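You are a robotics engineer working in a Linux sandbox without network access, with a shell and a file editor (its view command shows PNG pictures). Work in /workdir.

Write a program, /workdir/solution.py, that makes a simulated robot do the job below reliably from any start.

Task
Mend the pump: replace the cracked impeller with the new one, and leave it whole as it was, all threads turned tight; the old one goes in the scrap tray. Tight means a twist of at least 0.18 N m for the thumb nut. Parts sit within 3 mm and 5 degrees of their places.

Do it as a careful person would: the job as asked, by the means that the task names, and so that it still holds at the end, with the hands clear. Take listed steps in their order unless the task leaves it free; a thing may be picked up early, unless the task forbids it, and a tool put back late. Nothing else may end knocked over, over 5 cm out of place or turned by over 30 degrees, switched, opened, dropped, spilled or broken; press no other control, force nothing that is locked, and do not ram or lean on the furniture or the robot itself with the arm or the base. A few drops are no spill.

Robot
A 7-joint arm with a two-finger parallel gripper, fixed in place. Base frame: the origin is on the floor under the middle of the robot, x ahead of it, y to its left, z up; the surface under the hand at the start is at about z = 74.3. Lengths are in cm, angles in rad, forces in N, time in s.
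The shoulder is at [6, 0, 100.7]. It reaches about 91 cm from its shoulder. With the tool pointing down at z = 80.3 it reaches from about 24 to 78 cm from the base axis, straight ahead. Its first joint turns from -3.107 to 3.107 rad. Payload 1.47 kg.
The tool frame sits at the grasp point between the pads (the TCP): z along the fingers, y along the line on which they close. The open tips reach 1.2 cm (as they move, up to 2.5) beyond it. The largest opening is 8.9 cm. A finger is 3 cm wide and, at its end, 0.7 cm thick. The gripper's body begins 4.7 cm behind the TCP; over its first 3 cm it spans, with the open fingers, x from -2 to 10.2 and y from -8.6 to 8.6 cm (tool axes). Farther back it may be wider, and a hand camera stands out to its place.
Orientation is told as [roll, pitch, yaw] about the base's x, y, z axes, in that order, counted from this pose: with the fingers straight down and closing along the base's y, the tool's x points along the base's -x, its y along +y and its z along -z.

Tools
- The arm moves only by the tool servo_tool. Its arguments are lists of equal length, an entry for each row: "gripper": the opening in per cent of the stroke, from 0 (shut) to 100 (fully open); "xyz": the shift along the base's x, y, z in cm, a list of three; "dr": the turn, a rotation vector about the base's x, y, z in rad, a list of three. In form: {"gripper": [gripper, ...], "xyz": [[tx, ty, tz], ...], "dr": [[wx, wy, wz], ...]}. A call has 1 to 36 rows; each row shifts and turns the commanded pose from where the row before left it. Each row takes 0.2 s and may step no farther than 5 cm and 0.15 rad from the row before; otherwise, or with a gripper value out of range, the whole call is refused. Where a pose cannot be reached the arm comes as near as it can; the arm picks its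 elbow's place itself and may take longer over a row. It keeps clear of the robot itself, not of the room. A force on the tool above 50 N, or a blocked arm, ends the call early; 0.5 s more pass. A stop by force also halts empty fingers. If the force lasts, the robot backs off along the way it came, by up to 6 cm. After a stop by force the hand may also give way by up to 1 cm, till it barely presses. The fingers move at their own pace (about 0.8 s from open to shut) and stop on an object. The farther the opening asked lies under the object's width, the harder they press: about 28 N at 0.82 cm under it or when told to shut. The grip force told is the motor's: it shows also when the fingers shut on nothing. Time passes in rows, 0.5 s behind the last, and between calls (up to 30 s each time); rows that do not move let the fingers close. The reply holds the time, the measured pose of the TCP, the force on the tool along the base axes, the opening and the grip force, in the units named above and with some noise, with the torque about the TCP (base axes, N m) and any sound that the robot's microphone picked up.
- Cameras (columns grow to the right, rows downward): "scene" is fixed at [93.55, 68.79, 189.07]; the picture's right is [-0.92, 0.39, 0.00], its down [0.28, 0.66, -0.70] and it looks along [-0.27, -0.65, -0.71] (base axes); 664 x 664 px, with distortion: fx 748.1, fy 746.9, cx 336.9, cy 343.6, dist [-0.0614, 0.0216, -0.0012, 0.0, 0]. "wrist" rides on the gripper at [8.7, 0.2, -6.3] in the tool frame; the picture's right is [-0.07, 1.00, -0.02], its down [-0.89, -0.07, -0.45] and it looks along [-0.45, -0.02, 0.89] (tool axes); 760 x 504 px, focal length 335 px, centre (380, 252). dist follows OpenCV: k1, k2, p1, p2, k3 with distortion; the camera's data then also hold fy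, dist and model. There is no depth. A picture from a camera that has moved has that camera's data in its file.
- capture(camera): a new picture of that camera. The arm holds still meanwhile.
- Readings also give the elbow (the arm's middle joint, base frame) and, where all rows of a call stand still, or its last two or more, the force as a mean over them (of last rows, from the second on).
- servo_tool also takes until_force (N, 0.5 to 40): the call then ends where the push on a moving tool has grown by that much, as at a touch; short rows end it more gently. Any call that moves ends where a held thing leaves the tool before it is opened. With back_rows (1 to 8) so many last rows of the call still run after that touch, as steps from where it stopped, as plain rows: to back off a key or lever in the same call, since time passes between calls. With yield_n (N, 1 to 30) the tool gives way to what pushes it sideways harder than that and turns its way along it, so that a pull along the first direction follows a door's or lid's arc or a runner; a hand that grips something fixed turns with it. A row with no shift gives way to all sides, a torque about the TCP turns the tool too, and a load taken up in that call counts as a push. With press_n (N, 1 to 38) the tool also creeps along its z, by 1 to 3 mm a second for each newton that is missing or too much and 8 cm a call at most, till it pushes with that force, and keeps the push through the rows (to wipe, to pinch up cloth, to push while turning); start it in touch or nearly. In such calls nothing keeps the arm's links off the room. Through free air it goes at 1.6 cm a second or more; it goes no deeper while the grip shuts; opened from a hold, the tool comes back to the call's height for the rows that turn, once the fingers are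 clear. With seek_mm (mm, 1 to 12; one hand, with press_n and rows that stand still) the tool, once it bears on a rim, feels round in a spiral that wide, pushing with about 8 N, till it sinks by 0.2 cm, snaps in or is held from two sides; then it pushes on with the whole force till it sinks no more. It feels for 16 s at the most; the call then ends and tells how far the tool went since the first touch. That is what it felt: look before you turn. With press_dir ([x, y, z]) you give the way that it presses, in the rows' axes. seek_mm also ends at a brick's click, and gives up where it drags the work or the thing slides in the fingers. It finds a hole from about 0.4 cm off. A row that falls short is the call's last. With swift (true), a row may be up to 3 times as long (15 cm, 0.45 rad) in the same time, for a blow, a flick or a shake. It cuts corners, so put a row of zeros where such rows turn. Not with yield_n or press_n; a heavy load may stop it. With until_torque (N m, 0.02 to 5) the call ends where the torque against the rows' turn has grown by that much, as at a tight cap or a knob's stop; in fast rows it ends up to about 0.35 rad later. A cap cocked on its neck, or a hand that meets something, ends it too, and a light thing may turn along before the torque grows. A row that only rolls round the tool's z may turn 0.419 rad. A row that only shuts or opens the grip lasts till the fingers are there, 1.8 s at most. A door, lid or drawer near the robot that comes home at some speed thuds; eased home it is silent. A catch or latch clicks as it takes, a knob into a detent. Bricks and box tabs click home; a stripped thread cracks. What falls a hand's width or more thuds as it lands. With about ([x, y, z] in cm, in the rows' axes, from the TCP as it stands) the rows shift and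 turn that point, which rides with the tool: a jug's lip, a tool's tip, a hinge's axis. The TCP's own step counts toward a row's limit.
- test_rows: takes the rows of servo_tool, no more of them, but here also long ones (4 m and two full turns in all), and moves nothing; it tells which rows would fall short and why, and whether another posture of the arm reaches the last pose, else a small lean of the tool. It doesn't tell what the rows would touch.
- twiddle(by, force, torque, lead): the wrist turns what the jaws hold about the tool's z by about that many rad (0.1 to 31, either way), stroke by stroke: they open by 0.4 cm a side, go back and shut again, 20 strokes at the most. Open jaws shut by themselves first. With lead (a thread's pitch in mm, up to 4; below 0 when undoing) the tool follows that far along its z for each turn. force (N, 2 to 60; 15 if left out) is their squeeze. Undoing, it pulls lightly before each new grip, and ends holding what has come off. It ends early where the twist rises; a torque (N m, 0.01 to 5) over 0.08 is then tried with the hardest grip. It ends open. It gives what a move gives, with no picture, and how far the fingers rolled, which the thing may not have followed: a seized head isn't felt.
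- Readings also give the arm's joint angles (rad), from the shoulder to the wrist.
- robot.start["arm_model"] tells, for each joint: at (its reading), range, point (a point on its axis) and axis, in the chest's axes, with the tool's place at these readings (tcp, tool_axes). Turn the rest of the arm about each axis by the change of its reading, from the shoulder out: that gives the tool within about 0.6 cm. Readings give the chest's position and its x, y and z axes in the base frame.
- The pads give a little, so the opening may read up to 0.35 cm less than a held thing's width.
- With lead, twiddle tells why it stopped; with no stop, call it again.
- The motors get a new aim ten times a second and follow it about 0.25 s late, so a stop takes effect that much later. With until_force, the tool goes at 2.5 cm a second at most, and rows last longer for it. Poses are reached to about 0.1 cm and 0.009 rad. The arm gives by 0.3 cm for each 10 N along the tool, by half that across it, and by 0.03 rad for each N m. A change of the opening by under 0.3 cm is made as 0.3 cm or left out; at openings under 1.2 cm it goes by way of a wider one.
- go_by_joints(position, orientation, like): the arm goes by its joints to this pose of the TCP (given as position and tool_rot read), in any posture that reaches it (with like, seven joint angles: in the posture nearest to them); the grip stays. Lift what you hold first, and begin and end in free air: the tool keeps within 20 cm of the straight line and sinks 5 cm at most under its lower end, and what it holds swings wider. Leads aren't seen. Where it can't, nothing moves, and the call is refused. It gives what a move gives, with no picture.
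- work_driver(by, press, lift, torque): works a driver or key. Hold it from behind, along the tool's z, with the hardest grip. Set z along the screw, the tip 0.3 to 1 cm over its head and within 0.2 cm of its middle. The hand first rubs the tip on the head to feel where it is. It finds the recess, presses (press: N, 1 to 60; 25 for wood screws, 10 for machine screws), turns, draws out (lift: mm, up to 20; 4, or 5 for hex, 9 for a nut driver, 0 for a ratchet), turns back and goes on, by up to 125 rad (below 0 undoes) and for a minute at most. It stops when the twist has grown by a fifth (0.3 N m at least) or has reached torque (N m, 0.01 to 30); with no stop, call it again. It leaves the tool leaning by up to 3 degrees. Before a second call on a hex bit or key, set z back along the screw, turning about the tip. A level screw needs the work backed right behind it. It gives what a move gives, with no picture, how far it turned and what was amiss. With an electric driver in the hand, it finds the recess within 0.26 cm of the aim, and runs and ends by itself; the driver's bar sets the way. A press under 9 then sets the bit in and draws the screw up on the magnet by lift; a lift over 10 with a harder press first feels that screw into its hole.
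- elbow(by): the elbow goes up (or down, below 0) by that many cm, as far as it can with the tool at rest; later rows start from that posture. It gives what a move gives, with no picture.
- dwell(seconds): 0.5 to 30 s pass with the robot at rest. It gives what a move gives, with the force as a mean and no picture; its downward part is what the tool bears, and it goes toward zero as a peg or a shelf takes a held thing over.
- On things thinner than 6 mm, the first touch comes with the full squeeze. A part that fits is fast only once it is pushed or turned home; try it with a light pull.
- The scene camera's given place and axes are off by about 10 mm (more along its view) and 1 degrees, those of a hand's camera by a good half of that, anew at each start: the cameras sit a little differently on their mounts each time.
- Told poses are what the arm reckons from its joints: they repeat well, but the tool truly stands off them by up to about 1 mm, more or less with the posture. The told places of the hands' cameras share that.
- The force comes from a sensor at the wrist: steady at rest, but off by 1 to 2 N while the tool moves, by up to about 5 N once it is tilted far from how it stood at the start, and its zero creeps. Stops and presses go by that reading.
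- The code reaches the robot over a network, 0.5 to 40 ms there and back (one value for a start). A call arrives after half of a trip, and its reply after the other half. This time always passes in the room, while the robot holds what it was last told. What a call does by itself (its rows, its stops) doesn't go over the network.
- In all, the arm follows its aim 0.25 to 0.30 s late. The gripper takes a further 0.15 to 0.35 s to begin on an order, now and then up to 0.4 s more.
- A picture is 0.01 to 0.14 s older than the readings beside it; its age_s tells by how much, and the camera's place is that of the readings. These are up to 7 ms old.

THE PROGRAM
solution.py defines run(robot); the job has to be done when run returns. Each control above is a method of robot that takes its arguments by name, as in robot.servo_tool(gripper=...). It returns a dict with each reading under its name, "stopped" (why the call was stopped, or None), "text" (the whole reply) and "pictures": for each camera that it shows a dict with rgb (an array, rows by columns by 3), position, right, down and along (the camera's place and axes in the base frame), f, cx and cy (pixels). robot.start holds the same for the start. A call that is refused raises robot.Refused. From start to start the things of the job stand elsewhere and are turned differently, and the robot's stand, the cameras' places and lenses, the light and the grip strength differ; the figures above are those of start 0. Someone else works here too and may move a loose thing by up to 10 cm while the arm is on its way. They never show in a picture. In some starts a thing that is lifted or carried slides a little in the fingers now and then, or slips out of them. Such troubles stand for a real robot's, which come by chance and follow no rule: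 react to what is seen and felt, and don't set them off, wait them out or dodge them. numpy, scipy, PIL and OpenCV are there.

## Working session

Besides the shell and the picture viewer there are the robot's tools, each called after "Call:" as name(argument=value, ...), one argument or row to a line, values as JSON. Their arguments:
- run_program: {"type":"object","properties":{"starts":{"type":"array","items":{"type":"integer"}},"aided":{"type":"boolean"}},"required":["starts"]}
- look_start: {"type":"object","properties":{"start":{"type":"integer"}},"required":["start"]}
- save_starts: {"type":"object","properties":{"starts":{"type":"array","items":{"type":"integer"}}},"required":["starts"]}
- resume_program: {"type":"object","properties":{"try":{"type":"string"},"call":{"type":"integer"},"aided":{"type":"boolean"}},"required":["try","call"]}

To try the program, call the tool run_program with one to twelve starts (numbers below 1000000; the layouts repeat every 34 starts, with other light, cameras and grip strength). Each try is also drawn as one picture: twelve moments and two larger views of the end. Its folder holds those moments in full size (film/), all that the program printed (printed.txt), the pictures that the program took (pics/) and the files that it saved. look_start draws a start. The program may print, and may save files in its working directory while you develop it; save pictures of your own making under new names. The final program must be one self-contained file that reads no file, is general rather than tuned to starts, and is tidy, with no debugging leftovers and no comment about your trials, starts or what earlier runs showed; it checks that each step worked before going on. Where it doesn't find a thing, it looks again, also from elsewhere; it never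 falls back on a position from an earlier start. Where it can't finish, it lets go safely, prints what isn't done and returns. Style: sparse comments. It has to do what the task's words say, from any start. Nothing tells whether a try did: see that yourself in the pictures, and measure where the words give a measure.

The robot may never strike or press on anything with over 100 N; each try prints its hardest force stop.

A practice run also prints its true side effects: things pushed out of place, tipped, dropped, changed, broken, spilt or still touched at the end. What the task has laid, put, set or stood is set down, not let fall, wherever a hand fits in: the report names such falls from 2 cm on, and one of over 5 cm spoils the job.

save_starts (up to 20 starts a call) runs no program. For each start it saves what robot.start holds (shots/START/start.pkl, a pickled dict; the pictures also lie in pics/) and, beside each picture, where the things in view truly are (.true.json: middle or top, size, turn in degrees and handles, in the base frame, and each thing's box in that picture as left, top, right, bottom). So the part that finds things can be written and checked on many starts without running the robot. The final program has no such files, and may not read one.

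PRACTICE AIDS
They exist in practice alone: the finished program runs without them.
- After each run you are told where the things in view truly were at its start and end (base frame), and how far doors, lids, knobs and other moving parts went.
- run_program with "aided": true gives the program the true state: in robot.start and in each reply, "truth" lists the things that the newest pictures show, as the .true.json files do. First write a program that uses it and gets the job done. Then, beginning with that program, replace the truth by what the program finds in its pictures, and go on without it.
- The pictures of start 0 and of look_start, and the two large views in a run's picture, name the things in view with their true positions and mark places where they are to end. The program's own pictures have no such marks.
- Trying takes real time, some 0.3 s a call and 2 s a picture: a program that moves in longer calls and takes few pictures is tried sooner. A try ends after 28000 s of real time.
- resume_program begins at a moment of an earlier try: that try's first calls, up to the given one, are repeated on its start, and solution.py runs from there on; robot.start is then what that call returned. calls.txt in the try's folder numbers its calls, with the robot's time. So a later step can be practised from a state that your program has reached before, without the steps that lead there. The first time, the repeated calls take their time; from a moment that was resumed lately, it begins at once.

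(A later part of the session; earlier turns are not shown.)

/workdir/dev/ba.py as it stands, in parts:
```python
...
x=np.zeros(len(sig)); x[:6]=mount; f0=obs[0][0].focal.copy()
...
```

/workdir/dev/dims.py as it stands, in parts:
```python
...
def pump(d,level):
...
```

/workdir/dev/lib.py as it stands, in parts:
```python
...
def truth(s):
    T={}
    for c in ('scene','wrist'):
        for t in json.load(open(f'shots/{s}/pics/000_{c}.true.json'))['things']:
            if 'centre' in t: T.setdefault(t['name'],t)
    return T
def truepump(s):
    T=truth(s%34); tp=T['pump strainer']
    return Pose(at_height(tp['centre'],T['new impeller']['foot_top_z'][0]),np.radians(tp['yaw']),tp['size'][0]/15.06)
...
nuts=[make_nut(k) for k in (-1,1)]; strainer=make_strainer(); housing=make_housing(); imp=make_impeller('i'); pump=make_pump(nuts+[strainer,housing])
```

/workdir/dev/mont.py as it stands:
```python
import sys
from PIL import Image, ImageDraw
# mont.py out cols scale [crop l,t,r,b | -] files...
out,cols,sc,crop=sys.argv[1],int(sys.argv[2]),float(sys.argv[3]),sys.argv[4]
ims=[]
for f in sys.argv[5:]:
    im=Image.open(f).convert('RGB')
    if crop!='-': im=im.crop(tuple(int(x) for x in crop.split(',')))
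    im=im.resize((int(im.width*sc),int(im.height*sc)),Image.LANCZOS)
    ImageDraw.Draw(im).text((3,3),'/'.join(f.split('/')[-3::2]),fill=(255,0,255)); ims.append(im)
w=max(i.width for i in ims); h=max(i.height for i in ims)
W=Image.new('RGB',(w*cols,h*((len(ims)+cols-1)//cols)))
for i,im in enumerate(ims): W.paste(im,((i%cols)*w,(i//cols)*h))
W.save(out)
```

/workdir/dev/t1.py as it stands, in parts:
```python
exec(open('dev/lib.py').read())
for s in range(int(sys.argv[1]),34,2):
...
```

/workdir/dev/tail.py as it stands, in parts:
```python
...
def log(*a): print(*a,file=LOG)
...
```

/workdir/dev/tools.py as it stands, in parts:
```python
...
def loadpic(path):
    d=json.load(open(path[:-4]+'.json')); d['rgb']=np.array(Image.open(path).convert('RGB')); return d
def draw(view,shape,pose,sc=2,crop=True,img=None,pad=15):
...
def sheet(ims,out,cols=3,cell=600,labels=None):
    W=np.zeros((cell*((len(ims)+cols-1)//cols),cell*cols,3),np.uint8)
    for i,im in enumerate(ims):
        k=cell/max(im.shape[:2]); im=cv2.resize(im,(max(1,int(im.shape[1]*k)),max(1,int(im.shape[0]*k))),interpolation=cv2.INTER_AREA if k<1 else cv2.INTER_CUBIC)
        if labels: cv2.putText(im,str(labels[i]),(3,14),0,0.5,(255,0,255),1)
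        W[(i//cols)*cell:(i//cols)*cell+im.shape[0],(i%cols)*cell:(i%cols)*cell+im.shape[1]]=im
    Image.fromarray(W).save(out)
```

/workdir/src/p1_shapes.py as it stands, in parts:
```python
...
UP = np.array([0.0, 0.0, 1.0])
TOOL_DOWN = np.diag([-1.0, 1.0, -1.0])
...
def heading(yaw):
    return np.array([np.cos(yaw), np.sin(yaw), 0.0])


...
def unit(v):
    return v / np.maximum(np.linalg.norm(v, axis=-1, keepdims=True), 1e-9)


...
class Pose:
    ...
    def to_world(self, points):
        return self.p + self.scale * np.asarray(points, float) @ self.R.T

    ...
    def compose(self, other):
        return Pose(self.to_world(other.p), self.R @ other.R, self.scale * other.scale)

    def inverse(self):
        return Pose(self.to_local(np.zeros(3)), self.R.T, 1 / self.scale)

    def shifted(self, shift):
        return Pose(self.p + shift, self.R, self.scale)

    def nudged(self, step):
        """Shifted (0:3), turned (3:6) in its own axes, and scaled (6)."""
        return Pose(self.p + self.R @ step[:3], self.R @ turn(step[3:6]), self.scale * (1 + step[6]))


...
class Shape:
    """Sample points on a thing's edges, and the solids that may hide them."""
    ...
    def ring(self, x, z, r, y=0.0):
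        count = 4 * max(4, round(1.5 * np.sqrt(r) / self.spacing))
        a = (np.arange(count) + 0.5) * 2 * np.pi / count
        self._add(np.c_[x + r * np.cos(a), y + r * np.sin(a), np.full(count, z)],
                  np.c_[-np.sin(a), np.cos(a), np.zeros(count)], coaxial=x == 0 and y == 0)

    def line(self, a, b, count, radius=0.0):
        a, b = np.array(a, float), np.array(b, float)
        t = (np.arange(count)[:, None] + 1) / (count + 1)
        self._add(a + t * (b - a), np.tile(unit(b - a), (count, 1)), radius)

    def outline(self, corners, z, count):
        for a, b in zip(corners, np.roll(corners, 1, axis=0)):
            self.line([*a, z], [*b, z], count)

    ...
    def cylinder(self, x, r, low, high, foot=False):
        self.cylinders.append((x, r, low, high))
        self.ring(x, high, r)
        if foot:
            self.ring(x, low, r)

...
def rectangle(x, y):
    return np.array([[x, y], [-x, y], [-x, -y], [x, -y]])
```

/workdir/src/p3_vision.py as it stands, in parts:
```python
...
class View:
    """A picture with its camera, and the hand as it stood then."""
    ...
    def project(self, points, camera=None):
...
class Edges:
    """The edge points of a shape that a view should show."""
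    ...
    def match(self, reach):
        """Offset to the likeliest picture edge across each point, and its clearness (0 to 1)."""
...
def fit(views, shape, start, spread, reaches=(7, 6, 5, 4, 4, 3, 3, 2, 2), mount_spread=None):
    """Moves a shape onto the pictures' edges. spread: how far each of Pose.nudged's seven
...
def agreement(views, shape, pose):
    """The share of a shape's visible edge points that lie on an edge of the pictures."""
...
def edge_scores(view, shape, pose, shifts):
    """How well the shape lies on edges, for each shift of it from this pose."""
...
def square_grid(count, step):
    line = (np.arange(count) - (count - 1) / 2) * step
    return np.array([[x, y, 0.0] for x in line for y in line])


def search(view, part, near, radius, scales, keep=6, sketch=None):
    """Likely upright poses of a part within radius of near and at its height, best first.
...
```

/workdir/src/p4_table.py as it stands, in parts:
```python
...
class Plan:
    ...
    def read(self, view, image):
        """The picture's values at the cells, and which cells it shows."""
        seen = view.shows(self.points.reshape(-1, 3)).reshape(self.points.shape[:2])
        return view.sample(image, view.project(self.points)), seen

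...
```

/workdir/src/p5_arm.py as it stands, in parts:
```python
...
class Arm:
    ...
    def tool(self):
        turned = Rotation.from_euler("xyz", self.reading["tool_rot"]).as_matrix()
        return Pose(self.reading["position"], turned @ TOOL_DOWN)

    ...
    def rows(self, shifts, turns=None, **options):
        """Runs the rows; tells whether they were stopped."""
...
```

View /workdir/v/a.png

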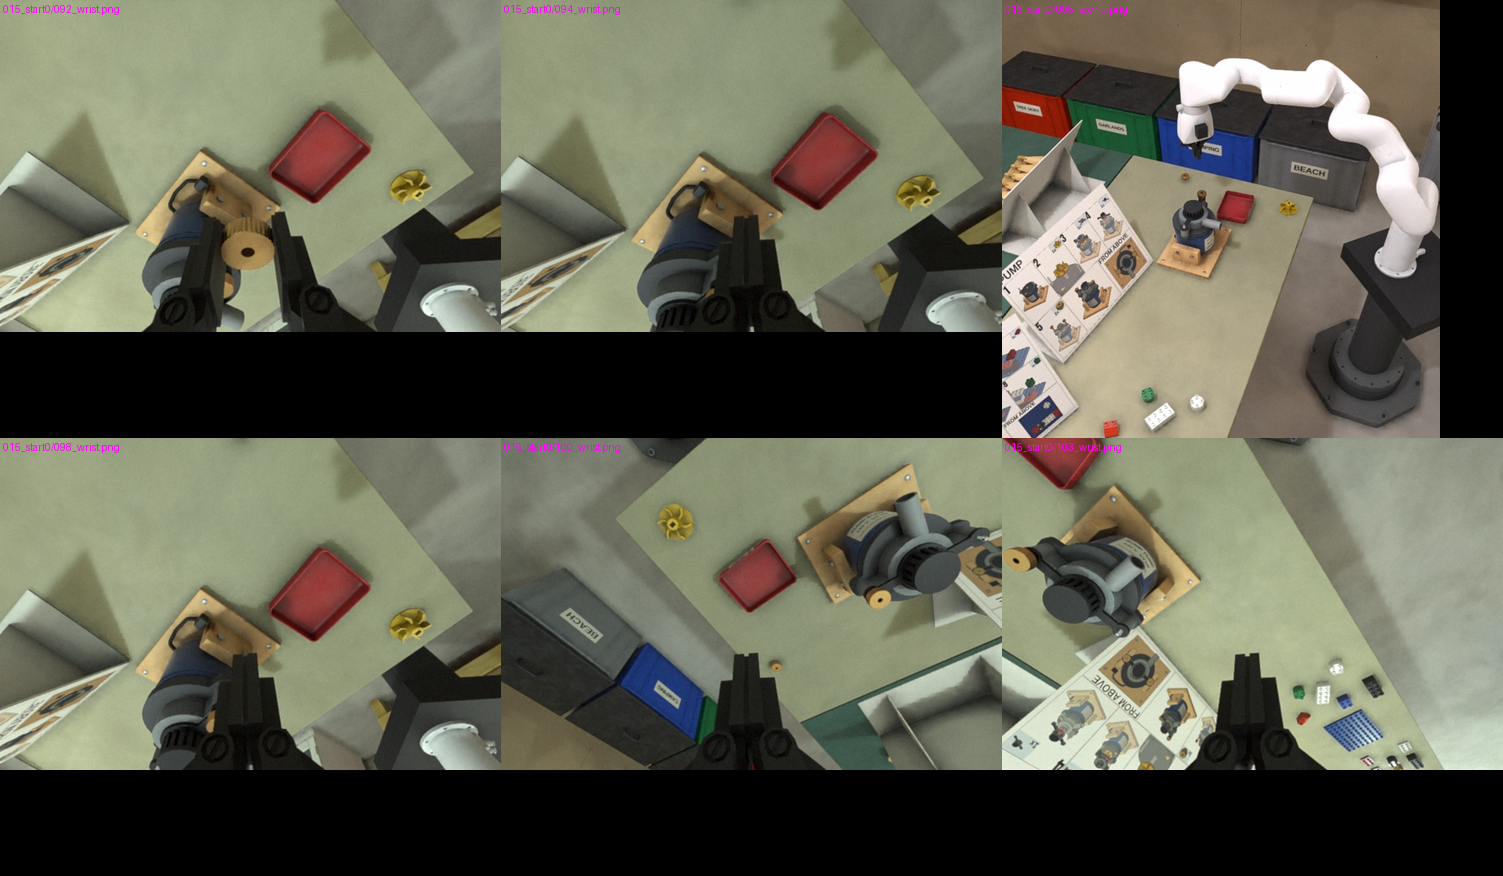

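```bash
cd /workdir; sed -n '/> park/,$p' runs/015_start0/log.txt | cut -c1-250 | head -32
```

```text
> park thumb nut @ 69
  #70 servo 3 [0.0, 0.0, 3.38, 0.0]  t 150.5 p [64.68, -24.8, 99.34] r [-0.005, 0.002, -0.839] F [0.0, 0.0, -0.8] T 0.0 gap 2.67 27.4 q3,7 0.525 -2.545 
  #71 go_by 0  {'sition': [52.03, -46.9, 99.37]} t 154.9 p [52.02, -46.85, 99.28] r [0.004, -0.002, 1.595] F [0.3, 0.3, -0.8] T 0.0 gap 2.67 27.6 q3,7 -0.052 0.737 
  #72 capture
< grip thumb nut True in hand <[-0.08, -0.01, -2.84] yaw -136.1 tilt 0.0 s 1.048>
  #73 servo 7 [-0.02, 0.02, -20.93, 0.0] {'_force': 5} t 156.1 p [52.02, -46.89, 97.65] r [0.002, -0.002, 1.597] F [0.1, -0.4, -0.1] T 0.01 gap 0.0 22.0 q3,7 -0.003 0.749 ['heard: thud', 'stopped in row 1: the held thing left the tool; the commande']
  #74 capture
  #75 capture
> fetch thumb nut @ 75
> locate thumb nut @ 75
  #76 servo 2 [0.0, 0.0, 1.72, 0.0]  t 157.1 p [52.0, -46.88, 99.38] r [0.002, -0.002, 1.597] F [0.4, 0.1, 0.0] T -0.01 gap 0.0 22.5 q3,7 -0.005 0.749 
  #77 go_by 0  {'sition': [52.02, -46.89, 99.37]} t 157.8 p [52.0, -46.88, 99.38] r [0.002, -0.002, 1.597] F [0.4, 0.2, -0.1] T -0.01 gap 0.0 22.2 q3,7 -0.005 0.749 
  #78 capture
< seek  thumb nut [52.02, -46.89, 74.31] 2 = None  
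< seek  thumb nut [52.02, -46.89, 74.31] 16 = None  
  #79 go_by 0  {'sition': [37.93, -34.66, 110.31]} t 162.6 p [37.92, -34.68, 110.3] r [0.0, -0.004, -1.271] F [0.5, 0.1, 0.1] T 0.01 gap 0.0 21.6 q3,7 -0.066 -2.697 
  #80 capture
< seek  thumb nut [60.06, -29.71, 74.31] 50 = None  
  #81 go_by 0  {'sition': [52.39, -8.37, 110.31]} t 169.5 p [52.4, -8.37, 110.33] r [0.0, 0.0, 0.264] F [0.2, 0.1, 0.1] T 0.01 gap 0.0 21.6 q3,7 0.223 2.698 
  #82 capture
< seek  thumb nut [60.06, -29.71, 74.31] 50 = <[88.45, 11.91, 74.33] yaw 0.0 tilt 0.0 s 1.048> 0.67 [4.43 4.96 4.6 ]
  #83 go_by 0  {'sition': [88.45, 11.91, 99.37]} t 171.6 p [88.44, 11.87, 99.31] r [-0.595, -0.218, 1.405] F [0.5, -0.6, 0.3] T 0.06 gap 0.0 21.6 q3,7 -0.003 1.946 
  #84 servo 1 [0.0, 0.0, 0.0, 0.0]  t 173.0 p [88.48, 11.91, 99.34] r [-0.595, -0.22, 1.403] F [0.6, -0.6, 0.5] T 0.06 gap 3.8 0.1 q3,7 -0.003 1.948 
  #85 servo 6 [-1.27, -0.18, -19.91, 0.0] {'_force': 6} t 181.7 p [87.22, 11.65, 79.46] r [-0.509, -0.195, 1.386] F [0.2, 0.0, 0.4] T 0.01 gap 3.8 0.0 q3,7 -0.014 1.934 
  #86 capture
< seek  thumb nut [88.45, 11.91, 74.33] 2 = <[88.1, 11.78, 74.28] yaw 0.0 tilt 0.0 s 1.048> 0.56 [3.8  4.25 3.88]
  #87 servo 2 [-0.32, -0.04, -0.67, -0.0]  t 182.7 p [86.86, 11.69, 78.79] r [-0.487, -0.178, 1.381] F [0.5, -0.4, 0.4] T 0.03 gap 3.8 0.1 q3,7 -0.024 1.941 
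  #88 servo 7 [0.02, -0.08, -1.76, 0.0] {'_force': 4} t 184.3 p [86.86, 11.6, 77.71] r [-0.492, -0.185, 1.382] F [0.3, -0.3, 1.2] T 0.02 gap 3.8 0.1 q3,7 -0.021 1.936 ['stopped in row 6: the force on the tool changed by as much a']
> locate thumb nut @ 88
  #89 servo 9 [0.0, 0.0, 21.66, 0.0]  t 186.8 p [86.87, 11.63, 99.36] r [-0.529, -0.201, 1.389] F [0.8, -0.3, 0.1] T 0.03 gap 3.8 0.1 q3,7 -0.044 1.932 
  #90 go_by 0  {'sition': [88.1, 11.78, 99.37]} t 187.6 p [88.12, 11.75, 99.41] r [-0.583, -0.215, 1.4] F [1.5, -0.1, 1.2] T 0.02 gap 3.8 0.1 q3,7 -0.045 1.932 
  #91 capture
```

```bash
cd /workdir; sed -n '/> insert new/,/> press_home/p' runs/015_start25/log.txt | cut -c1-250 | tail -8; grep -rhoE "stopped[^']{60,}" runs/00*/printed.txt runs/01*/printed.txt | cut -c1-330 | sort | uniq | head -5;  python dev/mont.py v/a.png 3 1.5 200,20,560,460 runs/015_start13/pics/{227,231,242,270,275,286}_wrist.png
```

```text
  #225 servo 2 [-0.04, 0.05, -0.4, -0.0]  t 445.1 p [58.32, -32.99, 90.27] r [0.0, 0.002, 2.482] F [-0.2, 0.1, 0.2] T 0.01 gap 1.64 28.2 q3,7 -0.033 0.086 
  #226 servo 22 [0.0, 0.0, -2.2, 0.0] {'_force': 3} t 447.2 p [58.37, -33.04, 89.8] r [0.0, 0.002, 2.482] F [1.0, -0.8, -0.1] T 0.0 gap 1.64 28.0 q3,7 -0.035 0.086 ['stopped in row 8: the force on the tool changed by as much a']
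touch new impeller 1.28 entry 1.5 [ 0.03 -0.04]
  #227 servo 28 [0.0, 0.0, -2.78, 0.0] {'_force': 25} t 453.4 p [58.44, -33.05, 88.65] r [0.0, 0.007, 2.481] F [-7.5, 4.6, 22.2] T 0.01 gap 1.68 28.0 q3,7 -0.035 0.086 
insert new impeller 0.13
  #228 servo 1 [0.0, 0.0, 0.0, 0.0]  t 455.4 p [58.44, -33.05, 88.65] r [0.0, 0.004, 2.482] F [-0.1, -0.2, 0.4] T -0.01 gap 3.24 0.0 q3,7 -0.037 0.086 
  #229 servo 3 [0.0, 0.0, 1.79, 0.0]  t 456.6 p [58.35, -33.0, 88.85] r [0.0, 0.004, 2.482] F [0.1, -0.1, 0.2] T -0.01 gap 3.24 0.0 q3,7 -0.037 0.086 
> press_home new impeller 38 @ 229
stopped in row 11: the force on the tool changed by as much as was asked; the commanded pose now lies on the row
stopped in row 12: the force on the tool changed by as much as was asked; the commanded pose now lies on the row
stopped in row 13: the force on the tool changed by as much as was asked; the commanded pose now lies on the row
stopped in row 14: the force on the tool changed by as much as was asked; the commanded pose now lies on the row
stopped in row 16: the force on the tool changed by as much as was asked; the commanded pose now lies on the row
```

View /workdir/v/a.png

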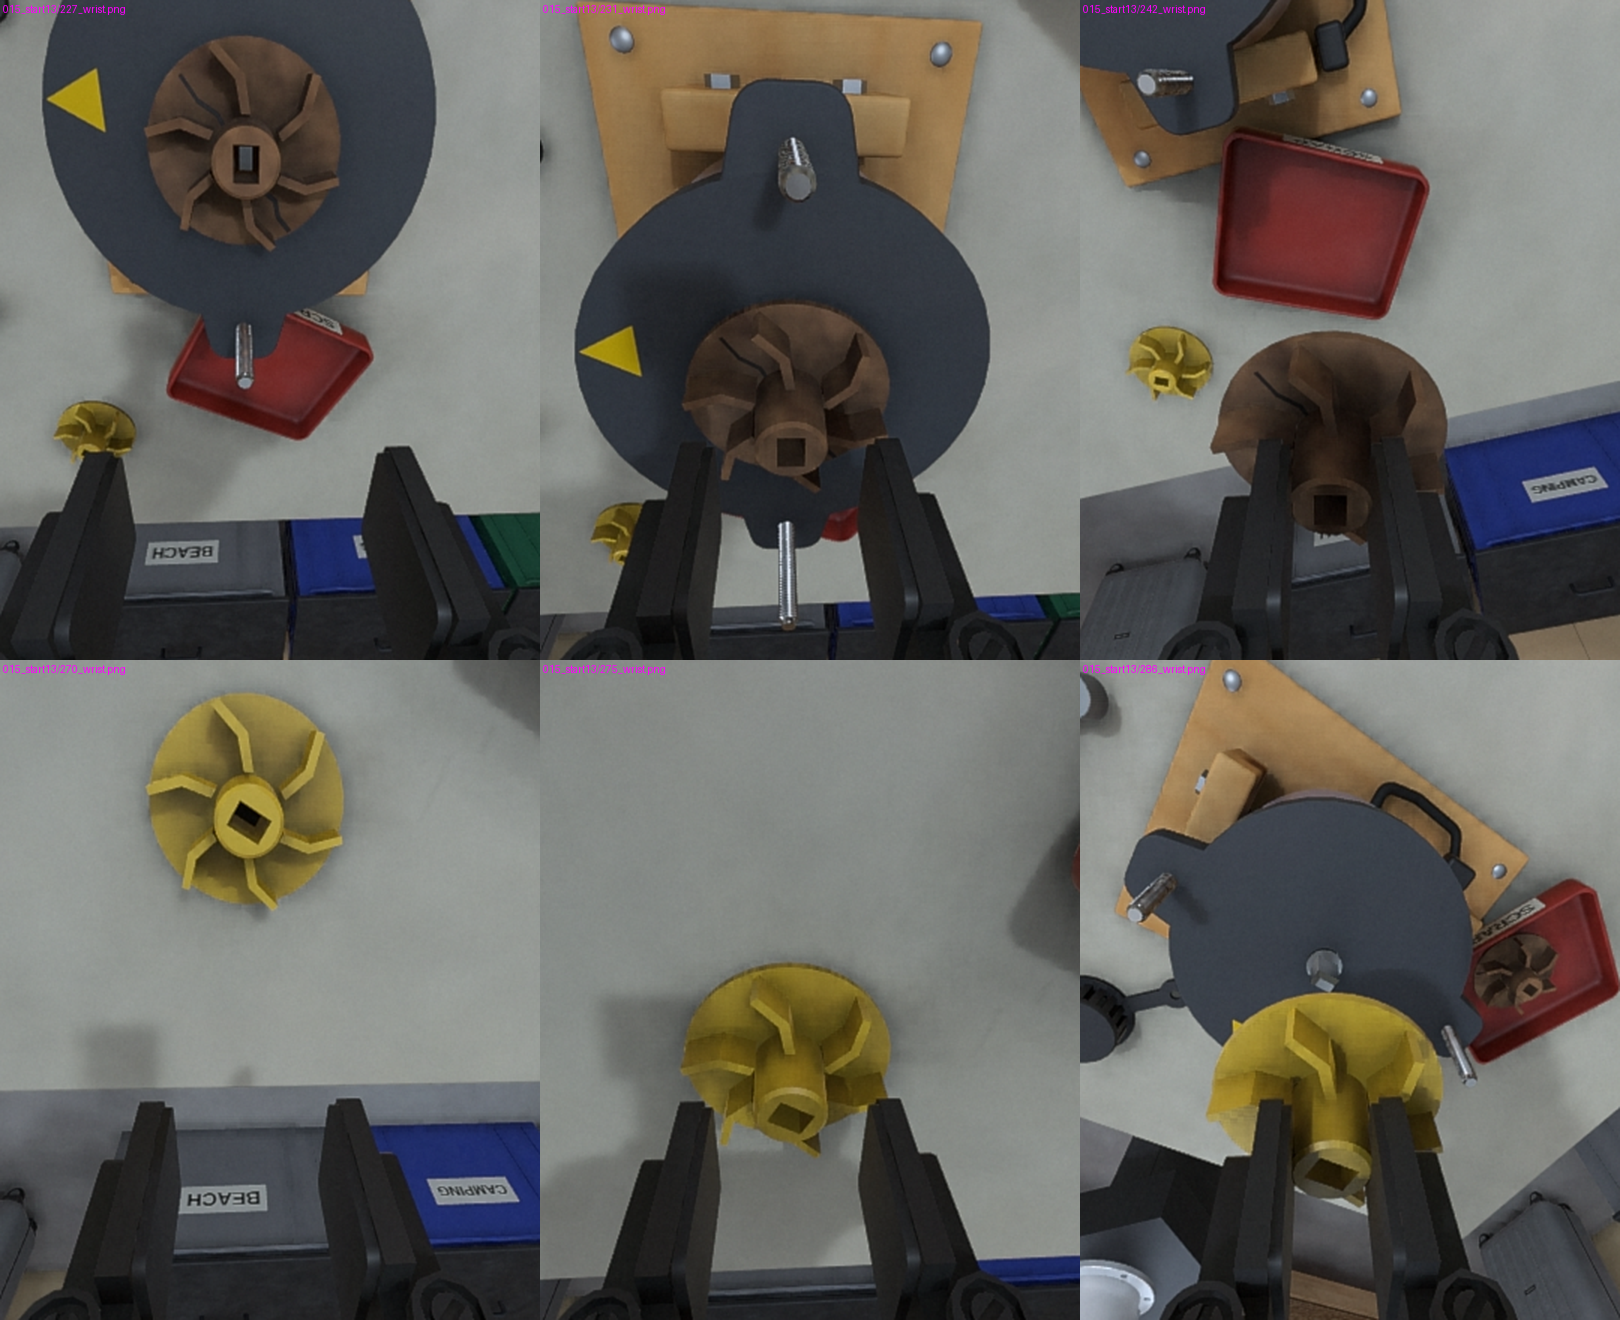

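```bash
cd /workdir; cat >> dev/lib.py <<'E'
import zlib
def dec(x):
    if x[0]=='P': return Pose(*x[1:])
    if x[0]=='T': return x[1]
    if x[0]=='D': return {dec(k):dec(v) for k,v in x[1]}
    if x[0]=='L': return [dec(v) for v in x[2]]
    return x[1]
class Run:
    """pictures of a run by call number, with the calibrated mount"""
    def __init__(s,run,start):
        s.dir=d=f'runs/{run:03d}_start{start}'; s.start=start
        fs=sorted(glob.glob(d+'/state_*.bin'),key=lambda f:int(re.findall(r'_(\d+)\.bin',f)[0]))
        st=pickle.loads(zlib.decompress(open(fs[-1],'rb').read())); s.job=dec(st['job']); s.arm=dec(st['arm']); s.parts=[dec(p) for p in st['parts']]
        s.pump=s.job['pump']; s.lines=open(d+'/log.txt').read().split('\n')
        pics=sorted((f for f in glob.glob(d+'/pics/*.png') if '/000_' not in f),key=lambda f:int(f.split('/')[-1].split('_')[0])); s.caps={}; gap=8.88; k=0
        for i,l in enumerate(s.lines):
            m=re.search(r' gap ([\d.]+)',l)
            if m: gap=float(m[1])
            m=re.match(r'  #(\d+) capture',l)
            if m and k<len(pics): s.caps[int(m[1])]=(pics[k],gap,s.lines[i+1]); k+=1
    def view(s,n):
        f,gap,_=s.caps[n]
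        if 'scene' in f: return View(loadpic(f))
        v=View(loadpic(f),gap=gap,mount=s.arm['mount'].copy()); v.tool=v.told.compose(s.arm['tool_in_camera']); return v
    def find(s,pat): return [n for n,(f,g,l) in s.caps.items() if re.search(pat,l)]
def parsepose(l):
    m=re.search(r'<\[([^\]]+)\] yaw ([-\d.]+) tilt ([\d.]+) s ([\d.]+)>',l)
    return m and Pose([float(x) for x in m[1].split(',')],np.radians(float(m[2])),float(m[4]))
HANDF=Pose([0,0,0],TOOL_DOWN)
E
cat > dev/t7.py <<'E'
exec(open('dev/lib.py').read())
ims=[];lab=[]
for s in (4,13,25):
    r=Run(15,s)
    for pat,part in (('< grip new',imp),('< grip thumb',nuts[0])):
        n=r.find(pat)[0]; v=r.view(n); p=v.tool.compose(HANDF.compose(parsepose(r.caps[n][2])))
        p=fit([v],part.shape,p,[.3,.3,.3,.05,.05,.05*bool(part.period),0])
        ims.append(draw(v,part.shape,p,sc=4 if part is imp else 6,pad=8)); lab.append((s,n))
sheet(ims[::2]+ims[1::2],'v/a.png',3,520)
E
python dev/t7.py; cat dev/dims.py | head -60
```

```text
D=dict(stud=6.4, nut_r=1.28, nut_h=1.6, nut_hole=0.3,
 cap_r=2.6, cap_h=2.66, flange_r=3.0, s_ear_r=1.1, s_ear_h=0.48, s_hole=0.36, s_arm=0.55, flange_h=0.48,
 body_r=4.0, body_h=2.28, neck_r=1.9, neck_in=1.45, neck_h=3.7, h_ear_r=1.0, h_hole=0.36, h_arm=0.6, spout_r=1.05, spout_z=2.3, spout_end=8.4,
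 disc_r=2.9, disc_h=0.25, hub_r=0.9, hub_h=2.6, bore_x=0.45, bore_y=0.33, vane_h=1.7,
 va0=0.0, va1=0.05, va2=0.35, vr0=1.0, vr1=2.0, vr2=2.85, vane_t=0.12,
 plate_r=5.9, plate_low=11.35, plate_z=12.15, board_x=10.0, board_y=8.0, board_z=1.2, screw_x=8.0, screw_y=6.0, lug_x=7.7, lug_y=1.35,
 stud_top=15.7, stud_r=0.29, imp_z=12.35, tri_in=4.1, tri_out=5.6, tri_w=0.8, blade_x=0.4, blade_y=0.28, blade_top=13.8, collar_r=0.7)
def nut(d):
    s=Shape(); s.cylinder(0,d['nut_r'],0,d['nut_h'],foot=True); s.ring(0,d['nut_h'],d['nut_hole']); return s
def strainer(d):
    s=Shape(); s.cylinder(0,d['cap_r'],0,d['cap_h']); s.cylinder(0,d['flange_r'],0,d['flange_h'])
    for k in (-1,1):
        s.cylinder(k*d['stud'],d['s_ear_r'],0,d['s_ear_h']); s.ring(k*d['stud'],d['s_ear_h'],d['s_hole'])
        for y in (-1,1): s.line([k*3.0,y*d['s_arm'],d['s_ear_h']],[k*5.4,y*d['s_arm'],d['s_ear_h']],7)
    s.box([-6,-d['s_arm'],0],[6,d['s_arm'],d['s_ear_h']+0.1]); return s
def housing(d):
    s=Shape(); s.cylinder(0,d['body_r'],0,d['body_h'],foot=True); s.cylinder(0,d['neck_r'],0,d['neck_h']); s.ring(0,d['neck_h'],d['neck_in'])
    for k in (-1,1):
        s.cylinder(k*d['stud'],d['h_ear_r'],0,d['body_h'],foot=True); s.ring(k*d['stud'],d['body_h'],d['h_hole'])
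        for y in (-1,1): s.line([k*4.0,y*d['h_arm'],d['body_h']],[k*5.6,y*d['h_arm'],d['body_h']],5)
        s.box([min(k*3.8,k*5.8),-d['h_arm'],0],[max(k*3.8,k*5.8),d['h_arm'],d['body_h']+0.1])
    s.rod([d['spout_x'],-4.2,d['spout_z']],[d['spout_x'],-d['spout_end'],d['spout_z']],d['spout_r'],10); s.line([d['spout_x']-0.3,-d['spout_end'],d['spout_z']+d['spout_r']-0.02],[d['spout_x']+0.3,-d['spout_end'],d['spout_z']+d['spout_r']-0.02],4)
    s.box([d['spout_x']-0.8,-d['spout_end'],d['spout_z']-0.6],[d['spout_x']+0.8,-3.6,d['spout_z']+0.6]); return s
def impeller(d):
    s=Shape(); s.cylinder(0,d['disc_r'],0,d['disc_h']); s.cylinder(0,d['hub_r'],0,d['hub_h'])
    s.outline(rectangle(d['bore_x'],d['bore_y']),d['hub_h'],4)
    for k in range(6):
        P=[d['vr%d'%i]*heading(k*np.pi/3+d['va%d'%i])+UP*d['vane_h'] for i in range(3)]
        for a,b in zip(P,P[1:]):
            n=np.cross(UP,unit(b-a))*d['vane_t']
            s.line(a+n,b+n,3); s.line(a-n,b-n,3)
    return s
def motor(d,bare=True):
    s=Shape(); s.cylinder(0,d['plate_r'],d['plate_low'],d['plate_z'],foot=True); s.cylinders.append((0,5.3,0,11.5))
    s.outline(rectangle(d['board_x'],d['board_y']),d['board_z'],20)
    for k in (-1,1):
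        s.line([k*d['lug_x'],-0.9,d['plate_z']],[k*d['lug_x'],0.9,d['plate_z']],4)
        for y in (-1,1): s.line([k*6.0,y*d['lug_y'],d['plate_z']],[k*7.4,y*d['lug_y'],d['plate_z']],4)
        if bare: s.rod([k*d['stud'],0,d['plate_z']],[k*d['stud'],0,d['stud_top']],d['stud_r'],8); s.ring(k*d['stud'],d['stud_top'],d['stud_r'])
        s.box([min(k*5,k*d['lug_x']),-d['lug_y'],11.3],[max(k*5,k*d['lug_x']),d['lug_y'],d['plate_z']+0.1])
    if bare: s.outline(np.array([[0,-d['tri_out']],[d['tri_w'],-d['tri_in']],[-d['tri_w'],-d['tri_in']]])+[d['tri_x'],0],d['plate_z'],5)
    return s
def pump(d,level):
    s=motor(d,level<2)
    if level==0: s.outline(rectangle(d['blade_x'],d['blade_y']),d['blade_top'],3); s.ring(0,d['imp_z'],d['collar_r'])
    if level==1: s.include(impeller(d),z=d['imp_z'])
    if level>=2: s.include(housing(d),z=d['plate_z'])
    if level>=3: s.include(strainer(d),z=d['plate_z']+d['body_h'])
    if level>=4:
        for k in (-1,1): s.include(nut(d),k*d['stud'],d['plate_z']+d['body_h']+d['s_ear_h'])
    return s
```

View /workdir/v/a.png

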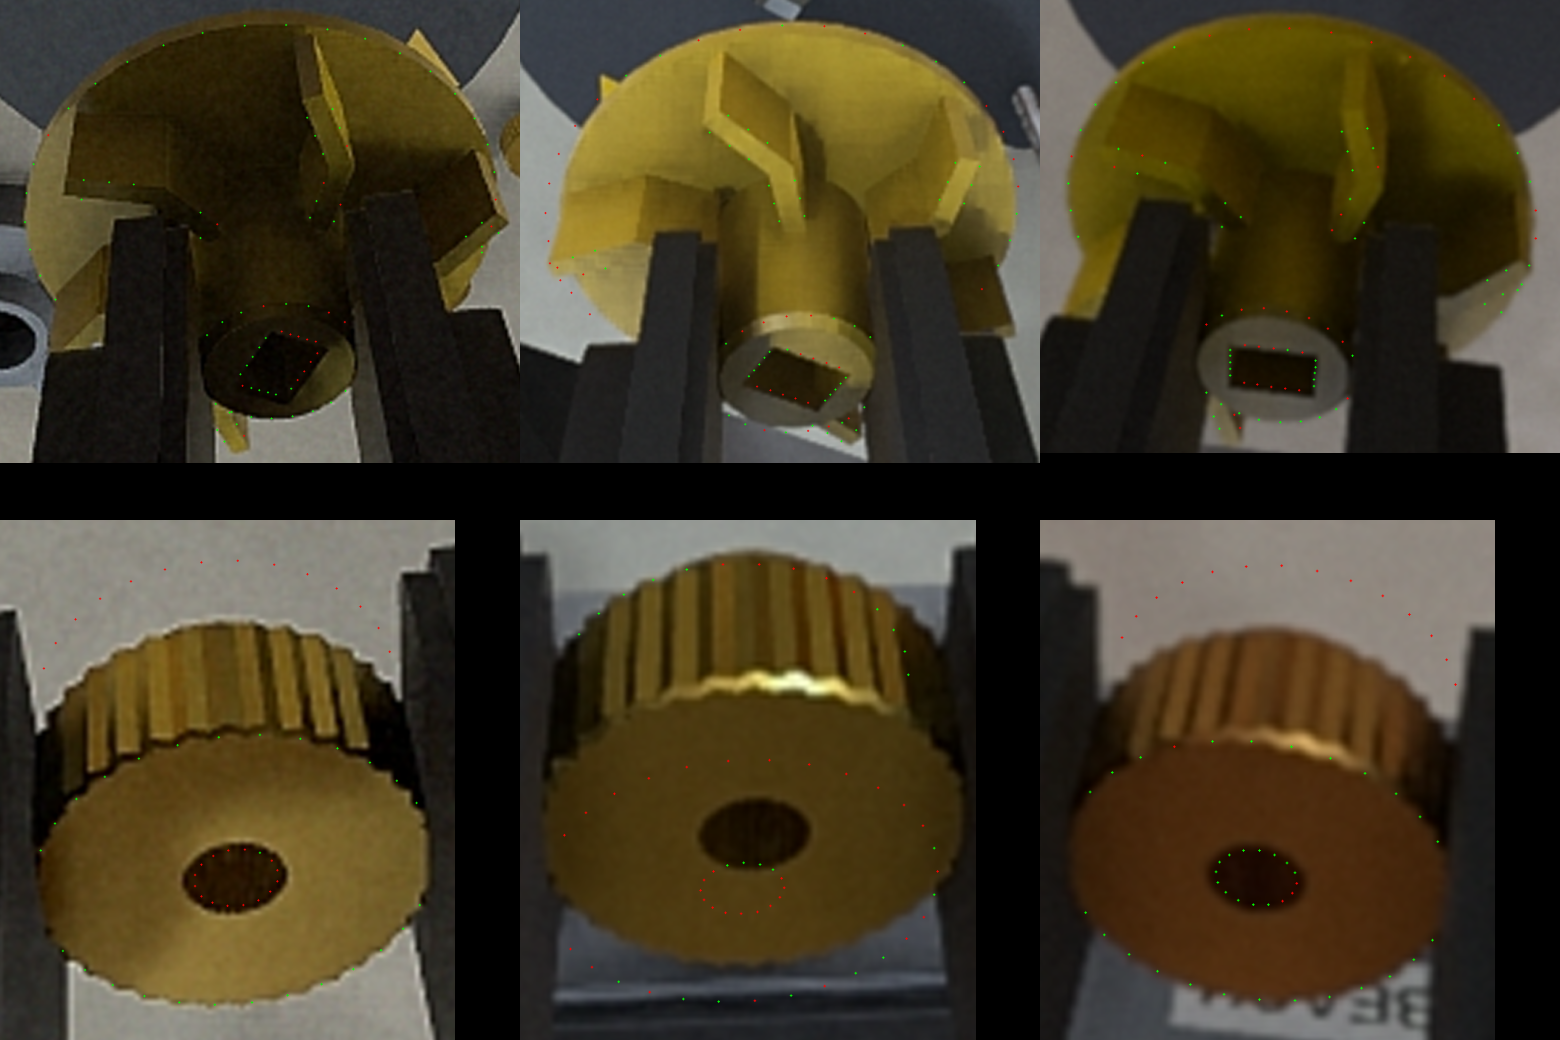

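```bash
cd /workdir; cat > dev/t8.py <<'E'
exec(open('dev/lib.py').read())
def nutS(d):
    s=Shape(0.2); s.cylinder(0,d['r'],d['low'],d['top']-0.05,foot=False); s.rows=s.rows[:0]
    s.ring(0,d['top'],d['rt']); s.ring(0,d['low'],d['r']); s.ring(0,d['top'],d['hole']); return s
def impS(d):
    s=Shape(); s.cylinders+=[(0,d['disc'],0,d['dh']),(0,0.9,0,d['hub'])]
    s.outline(rectangle(d['bx'],d['by']),d['hub'],5); s.ring(0,0,d['disc']); s.ring(0,d['dh'],d['disc']); s.ring(0,d['hub'],d['hr'])
    for k in range(6):
        P=[r*heading(k*np.pi/3+a)+UP*d['vh'] for r,a in ((1,d['a0']),(d['r1'],d['a1']),(2.85,d['a2']))]
        for a,b in zip(P,P[1:]):
            n=np.cross(UP,unit(b-a))*d['vt']; s.line(a+n,b+n,3); s.line(a-n,b-n,3)
    return s
def ba(S,d,obs,reaches=(5,4,3,3,2,2,2,2)):
    keys=list(d); d0=dict(d); xs=[np.zeros(7) for _ in obs]
    for reach in reaches:
        N=len(keys)+7*len(obs); A=np.zeros((N,N)); b=np.zeros(N); sh=S(d); alt=[S(dict(d,**{k:d[k]+1e-4})) for k in keys]
        for i,k in enumerate(keys): A[i,i]+=1/0.2**2; b[i]-=(d[k]-d0[k])/0.2**2
        for j,(views,start,spread) in enumerate(obs):
            o=len(keys)+7*j; sp=np.maximum(spread,1e-5); A[range(o,o+7),range(o,o+7)]+=sp**-2; b[o:o+7]-=xs[j]/sp**2; pose=start.nudged(xs[j])
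            for v in views:
                e=Edges(v,sh,pose); off,cl=e.match(reach); J=np.zeros((len(off),N))
                for i,a in enumerate(alt): J[:,i]=((v.project(pose.to_world(a.rows[e.keep,:3]))-e.px)*e.normal).sum(1)/1e-4
                for i in range(7): J[:,o+i]=((v.project(start.nudged(xs[j]+1e-4*(np.arange(7)==i)).to_world(e.points))-e.px)*e.normal).sum(1)/1e-4
                w=cl/(1+(off/(0.35*reach))**2); A+=J.T@(J*w[:,None]); b+=J.T@(off*w)
        x=np.linalg.solve(A,b)
        for i,k in enumerate(keys): d[k]+=x[i]
        for j in range(len(obs)): xs[j]+=x[len(keys)+7*j:][:7]
    print({k:round(float(v),3) for k,v in d.items()})
    for (views,start,_),x in zip(obs,xs): print(len(views),(start.R@x[:3]).round(2),'%.2f'%agreement(views,S(d),start.nudged(x)),HANDF.compose(views[0].tool.inverse().compose(start.nudged(x))) if len(views)==1 else '')
    return [(v,start.nudged(x)) for (views,start,_),x in zip(obs,xs) for v in views]
ob=[];on=[]
for s in (4,13,25):
    r=Run(15,s); calls=sorted(r.caps); sc=r.pump.scale
    n=r.find('seek  new impeller .* 2 = <')[1]; k=calls.index(n); p=parsepose(r.caps[n][2]); p.p[2]=r.pump.p[2]
    ob.append(([r.view(c) for c in calls[k-2:k+1]],p,[1,1,0.1,0,0,.1,0]))
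    n=r.find('seek  cracked')[0]; k=calls.index(n); p=r.pump.compose(imp.seat)
    ob.append(([r.view(c) for c in calls[k-1:k+1]],p,[1,1,0.1,0,0,.002,0]))
    for pat in('< grip new','< grip cracked'):
        n=r.find(pat)[0]; v=r.view(n); p=parsepose(r.caps[n][2]); p.p=np.array([0,0,-2.44-1.624*sc]); ob.append(([v],v.tool.compose(HANDF.compose(p)),[.3,.3,.1,.02,.02,.1,0]))
    for n in r.find('< grip thumb'):
        v=r.view(n); p=Pose([0,0,-2.44-.35*sc],0.,sc); st=v.tool.compose(HANDF.compose(p)); sh=nutS(dict(r=1.28,rt=1.25,low=.6,top=1.64,hole=.33))
        g=square_grid(21,0.05); st=st.shifted(g[edge_scores(v,sh,st,g).argmax()]); on.append(([v],st,[.3,.3,.1,.02,.02,0,0]))
    ns=r.find('seek  thumb')
    for a,b in zip(ns[::2],ns[1::2]): p=parsepose(r.caps[a][2]); p.p[2]=r.pump.p[2]; on.append(([r.view(a),r.view(b)],p,[1,1,.1,0,0,0,0]))
    for nut in nuts: on.append(([r.view(c) for c in calls[1:6]],r.pump.compose(nut.seat),[1,1,.1,0,0,0,0]))
di=dict(disc=2.9,dh=.23,hub=2.476,hr=.85,bx=.461,by=.312,vh=1.444,a0=-.03,a1=.09,a2=.334,r1=2.,vt=.136); dn=dict(r=1.28,rt=1.25,low=.6,top=1.64,hole=.33)
A=ba(impS,di,ob); B=ba(nutS,dn,on)
sheet([draw(v,impS(di),p,sc=4,pad=8) for v,p in (A[2],A[12],A[19])]+[draw(v,nutS(dn),p,sc=6,pad=8) for v,p in (B[0],B[5],B[18])],'v/a.png',3,420)
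E
python dev/t8.py
```

```text
{'disc': 2.897, 'dh': 0.235, 'hub': 2.511, 'hr': 0.902, 'bx': 0.456, 'by': 0.328, 'vh': 1.465, 'a0': -0.017, 'a1': 0.083, 'a2': 0.333, 'r1': 1.955, 'vt': 0.13}
3 [-0.06  0.08  0.08] 0.82 
2 [ 0.01 -0.    0.03] 0.82 
1 [-0.   -0.06  0.05] 0.72 <[-0.06, -0.03, -3.94] yaw 149.2 tilt 1.1 s 0.952>
1 [-0.1  -0.1   0.03] 0.57 <[-0.1, -0.11, -3.99] yaw 2.4 tilt 3.0 s 0.952>
3 [0.05 0.06 0.12] 0.81 
2 [0.02 0.01 0.09] 0.85 
1 [ 0.06 -0.02  0.11] 0.65 <[-0.06, -0.0, -4.09] yaw -119.6 tilt 0.0 s 1.082>
1 [-0.06  0.1  -0.03] 0.73 <[-0.04, 0.11, -4.22] yaw -179.9 tilt 3.0 s 1.082>
3 [0.   0.19 0.07] 0.69 
2 [0.05 0.04 0.14] 0.84 
1 [ 0.13 -0.08  0.13] 0.66 <[-0.15, -0.01, -3.82] yaw -90.8 tilt 0.0 s 0.925>
1 [0.08 0.07 0.05] 0.65 <[-0.07, 0.08, -3.9] yaw 179.7 tilt 2.5 s 0.925>
{'r': 1.302, 'rt': 1.283, 'low': 0.649, 'top': 1.609, 'hole': 0.302}
1 [ 0.01 -0.02 -0.  ] 0.93 <[0.07, -0.01, -2.77] yaw -0.0 tilt 0.5 s 0.952>
1 [ 0.01 -0.05 -0.05] 0.78 <[-0.05, -0.0, -2.82] yaw -0.0 tilt 1.2 s 0.952>
1 [-0.01  0.05  0.04] 0.79 <[0.0, -0.01, -2.73] yaw -0.0 tilt 0.8 s 0.952>
1 [-0.01  0.09  0.11] 0.81 <[-0.09, -0.01, -2.66] yaw -0.0 tilt 1.1 s 0.952>
2 [0.01 0.03 0.02] 0.78 
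2 [ 0.01 -0.01  0.02] 0.85 
5 [ 0.01 -0.    0.02] 0.87 
5 [-0.01 -0.    0.01] 0.85 
1 [-0.01 -0.03 -0.03] 0.84 <[0.07, -0.02, -2.85] yaw 0.0 tilt 0.4 s 1.082>
1 [ 0.04 -0.07 -0.03] 0.90 <[0.02, -0.01, -2.85] yaw -0.0 tilt 0.4 s 1.082>
5 [0.01 0.01 0.02] 0.86 
5 [-0.01 -0.01  0.02] 0.83 
1 [-0.07 -0.04 -0.07] 0.90 <[0.07, -0.03, -2.84] yaw -0.0 tilt 0.0 s 0.925>
1 [-0.07 -0.04 -0.09] 0.86 <[0.08, -0.03, -2.85] yaw 0.0 tilt 2.0 s 0.925>
5 [ 0.01  0.01 -0.  ] 0.76 
5 [-0.01 -0.01  0.02] 0.73 
```

View /workdir/v/a.png

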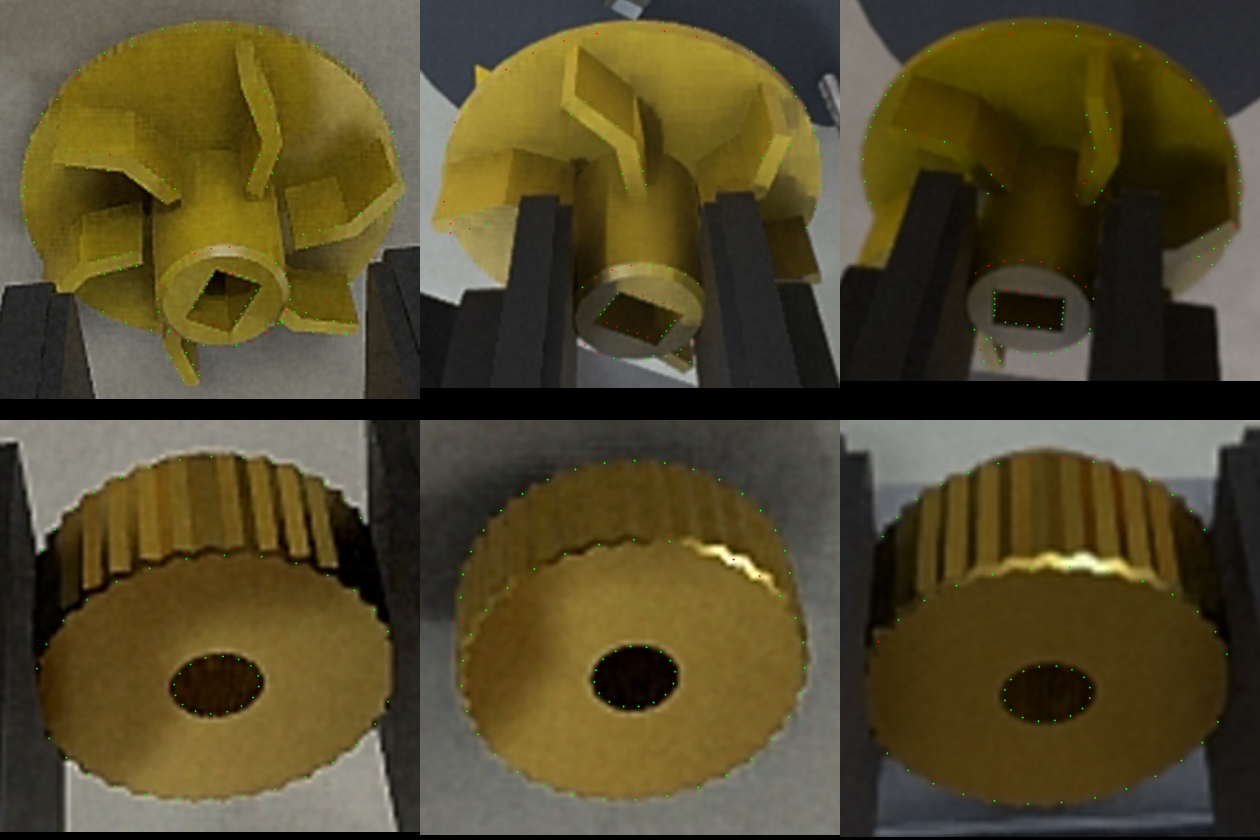

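```bash
cd /workdir; sed -i "s/s.ring(0,d\['hub'\],d\['hr'\])/s.ring(0,d['hub'],d['hr']); s.ring(0,d['ch'],d['cr'])/; s/(0,0.9,0,d\['hub'\])/(0,0.9,0,d['ch']),(0,0.84,0,d['hub'])/; s/di=dict(disc=2.9,dh=.23,hub=2.476,hr=.85,bx=.461,by=.312,vh=1.444/di=dict(disc=2.9,dh=.3,hub=2.6,hr=.83,ch=2.5,cr=.9,bx=.45,by=.31,vh=1.55/; s/p,\[1,1,0.1,0,0,/p,[1,1,0.02,0,0,/" dev/t8.py; python dev/t8.py | head -13; python - <<'E'
exec(open('/workdir/dev/lib.py').read())
for s in (0,4,13,25):
    T=truth(s); sc=truepump(s).scale
    print({k:(np.array(T[k]['size'])/sc).round(2).tolist() for k in T if k in('new impeller','thumb nut','pump strainer','pump housing','scrap tray')},round(sc,3))
E
```

```text
{'disc': 2.895, 'dh': 0.306, 'hub': 2.637, 'hr': 0.808, 'ch': 2.531, 'cr': 0.906, 'bx': 0.461, 'by': 0.327, 'vh': 1.531, 'a0': -0.018, 'a1': 0.083, 'a2': 0.333, 'r1': 1.957, 'vt': 0.13}
3 [-0.06  0.08  0.01] 0.83 
2 [ 0.01 -0.   -0.03] 0.84 
1 [-0.01 -0.05  0.01] 0.83 <[-0.05, -0.02, -3.98] yaw 149.5 tilt 0.0 s 0.952>
1 [-0.08 -0.07  0.06] 0.55 <[-0.08, -0.09, -3.95] yaw 2.6 tilt 2.2 s 0.952>
3 [0.05 0.05 0.04] 0.80 
2 [0.02 0.   0.02] 0.83 
1 [ 0.04 -0.    0.01] 0.82 <[-0.04, -0.01, -4.19] yaw -120.0 tilt 0.0 s 1.082>
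1 [-0.05  0.11 -0.1 ] 0.83 <[-0.02, 0.12, -4.3] yaw 180.0 tilt 3.0 s 1.082>
3 [0.   0.19 0.03] 0.69 
2 [0.04 0.03 0.06] 0.81 
1 [ 0.08 -0.04  0.04] 0.74 <[-0.09, -0.02, -3.9] yaw -90.5 tilt 0.0 s 0.925>
1 [ 0.09 -0.01 -0.05] 0.71 <[-0.02, 0.08, -4.0] yaw 179.8 tilt 2.2 s 0.925>
{'new impeller': [5.81, 5.81, 2.57], 'pump housing': [14.87, 12.49, 3.72], 'pump strainer': [15.06, 6.0, 2.67], 'thumb nut': [2.57, 2.57, 1.62], 'scrap tray': [11.82, 9.63, 2.38]} 1.049
{'new impeller': [5.79, 5.79, 2.63], 'pump housing': [14.85, 12.53, 3.69], 'pump strainer': [15.06, 6.0, 2.74], 'thumb nut': [2.63, 2.63, 1.58]} 0.95
{'new impeller': [5.86, 5.86, 2.6], 'pump housing': [14.87, 12.55, 3.72], 'pump strainer': [15.06, 6.04, 2.7], 'thumb nut': [2.6, 2.6, 1.58], 'scrap tray': [11.25, 9.58, 2.23]} 1.076
{'new impeller': [5.85, 5.85, 2.6], 'pump housing': [14.84, 12.46, 3.68], 'pump strainer': [15.06, 5.96, 2.71], 'thumb nut': [2.6, 2.6, 1.63]} 0.923
```

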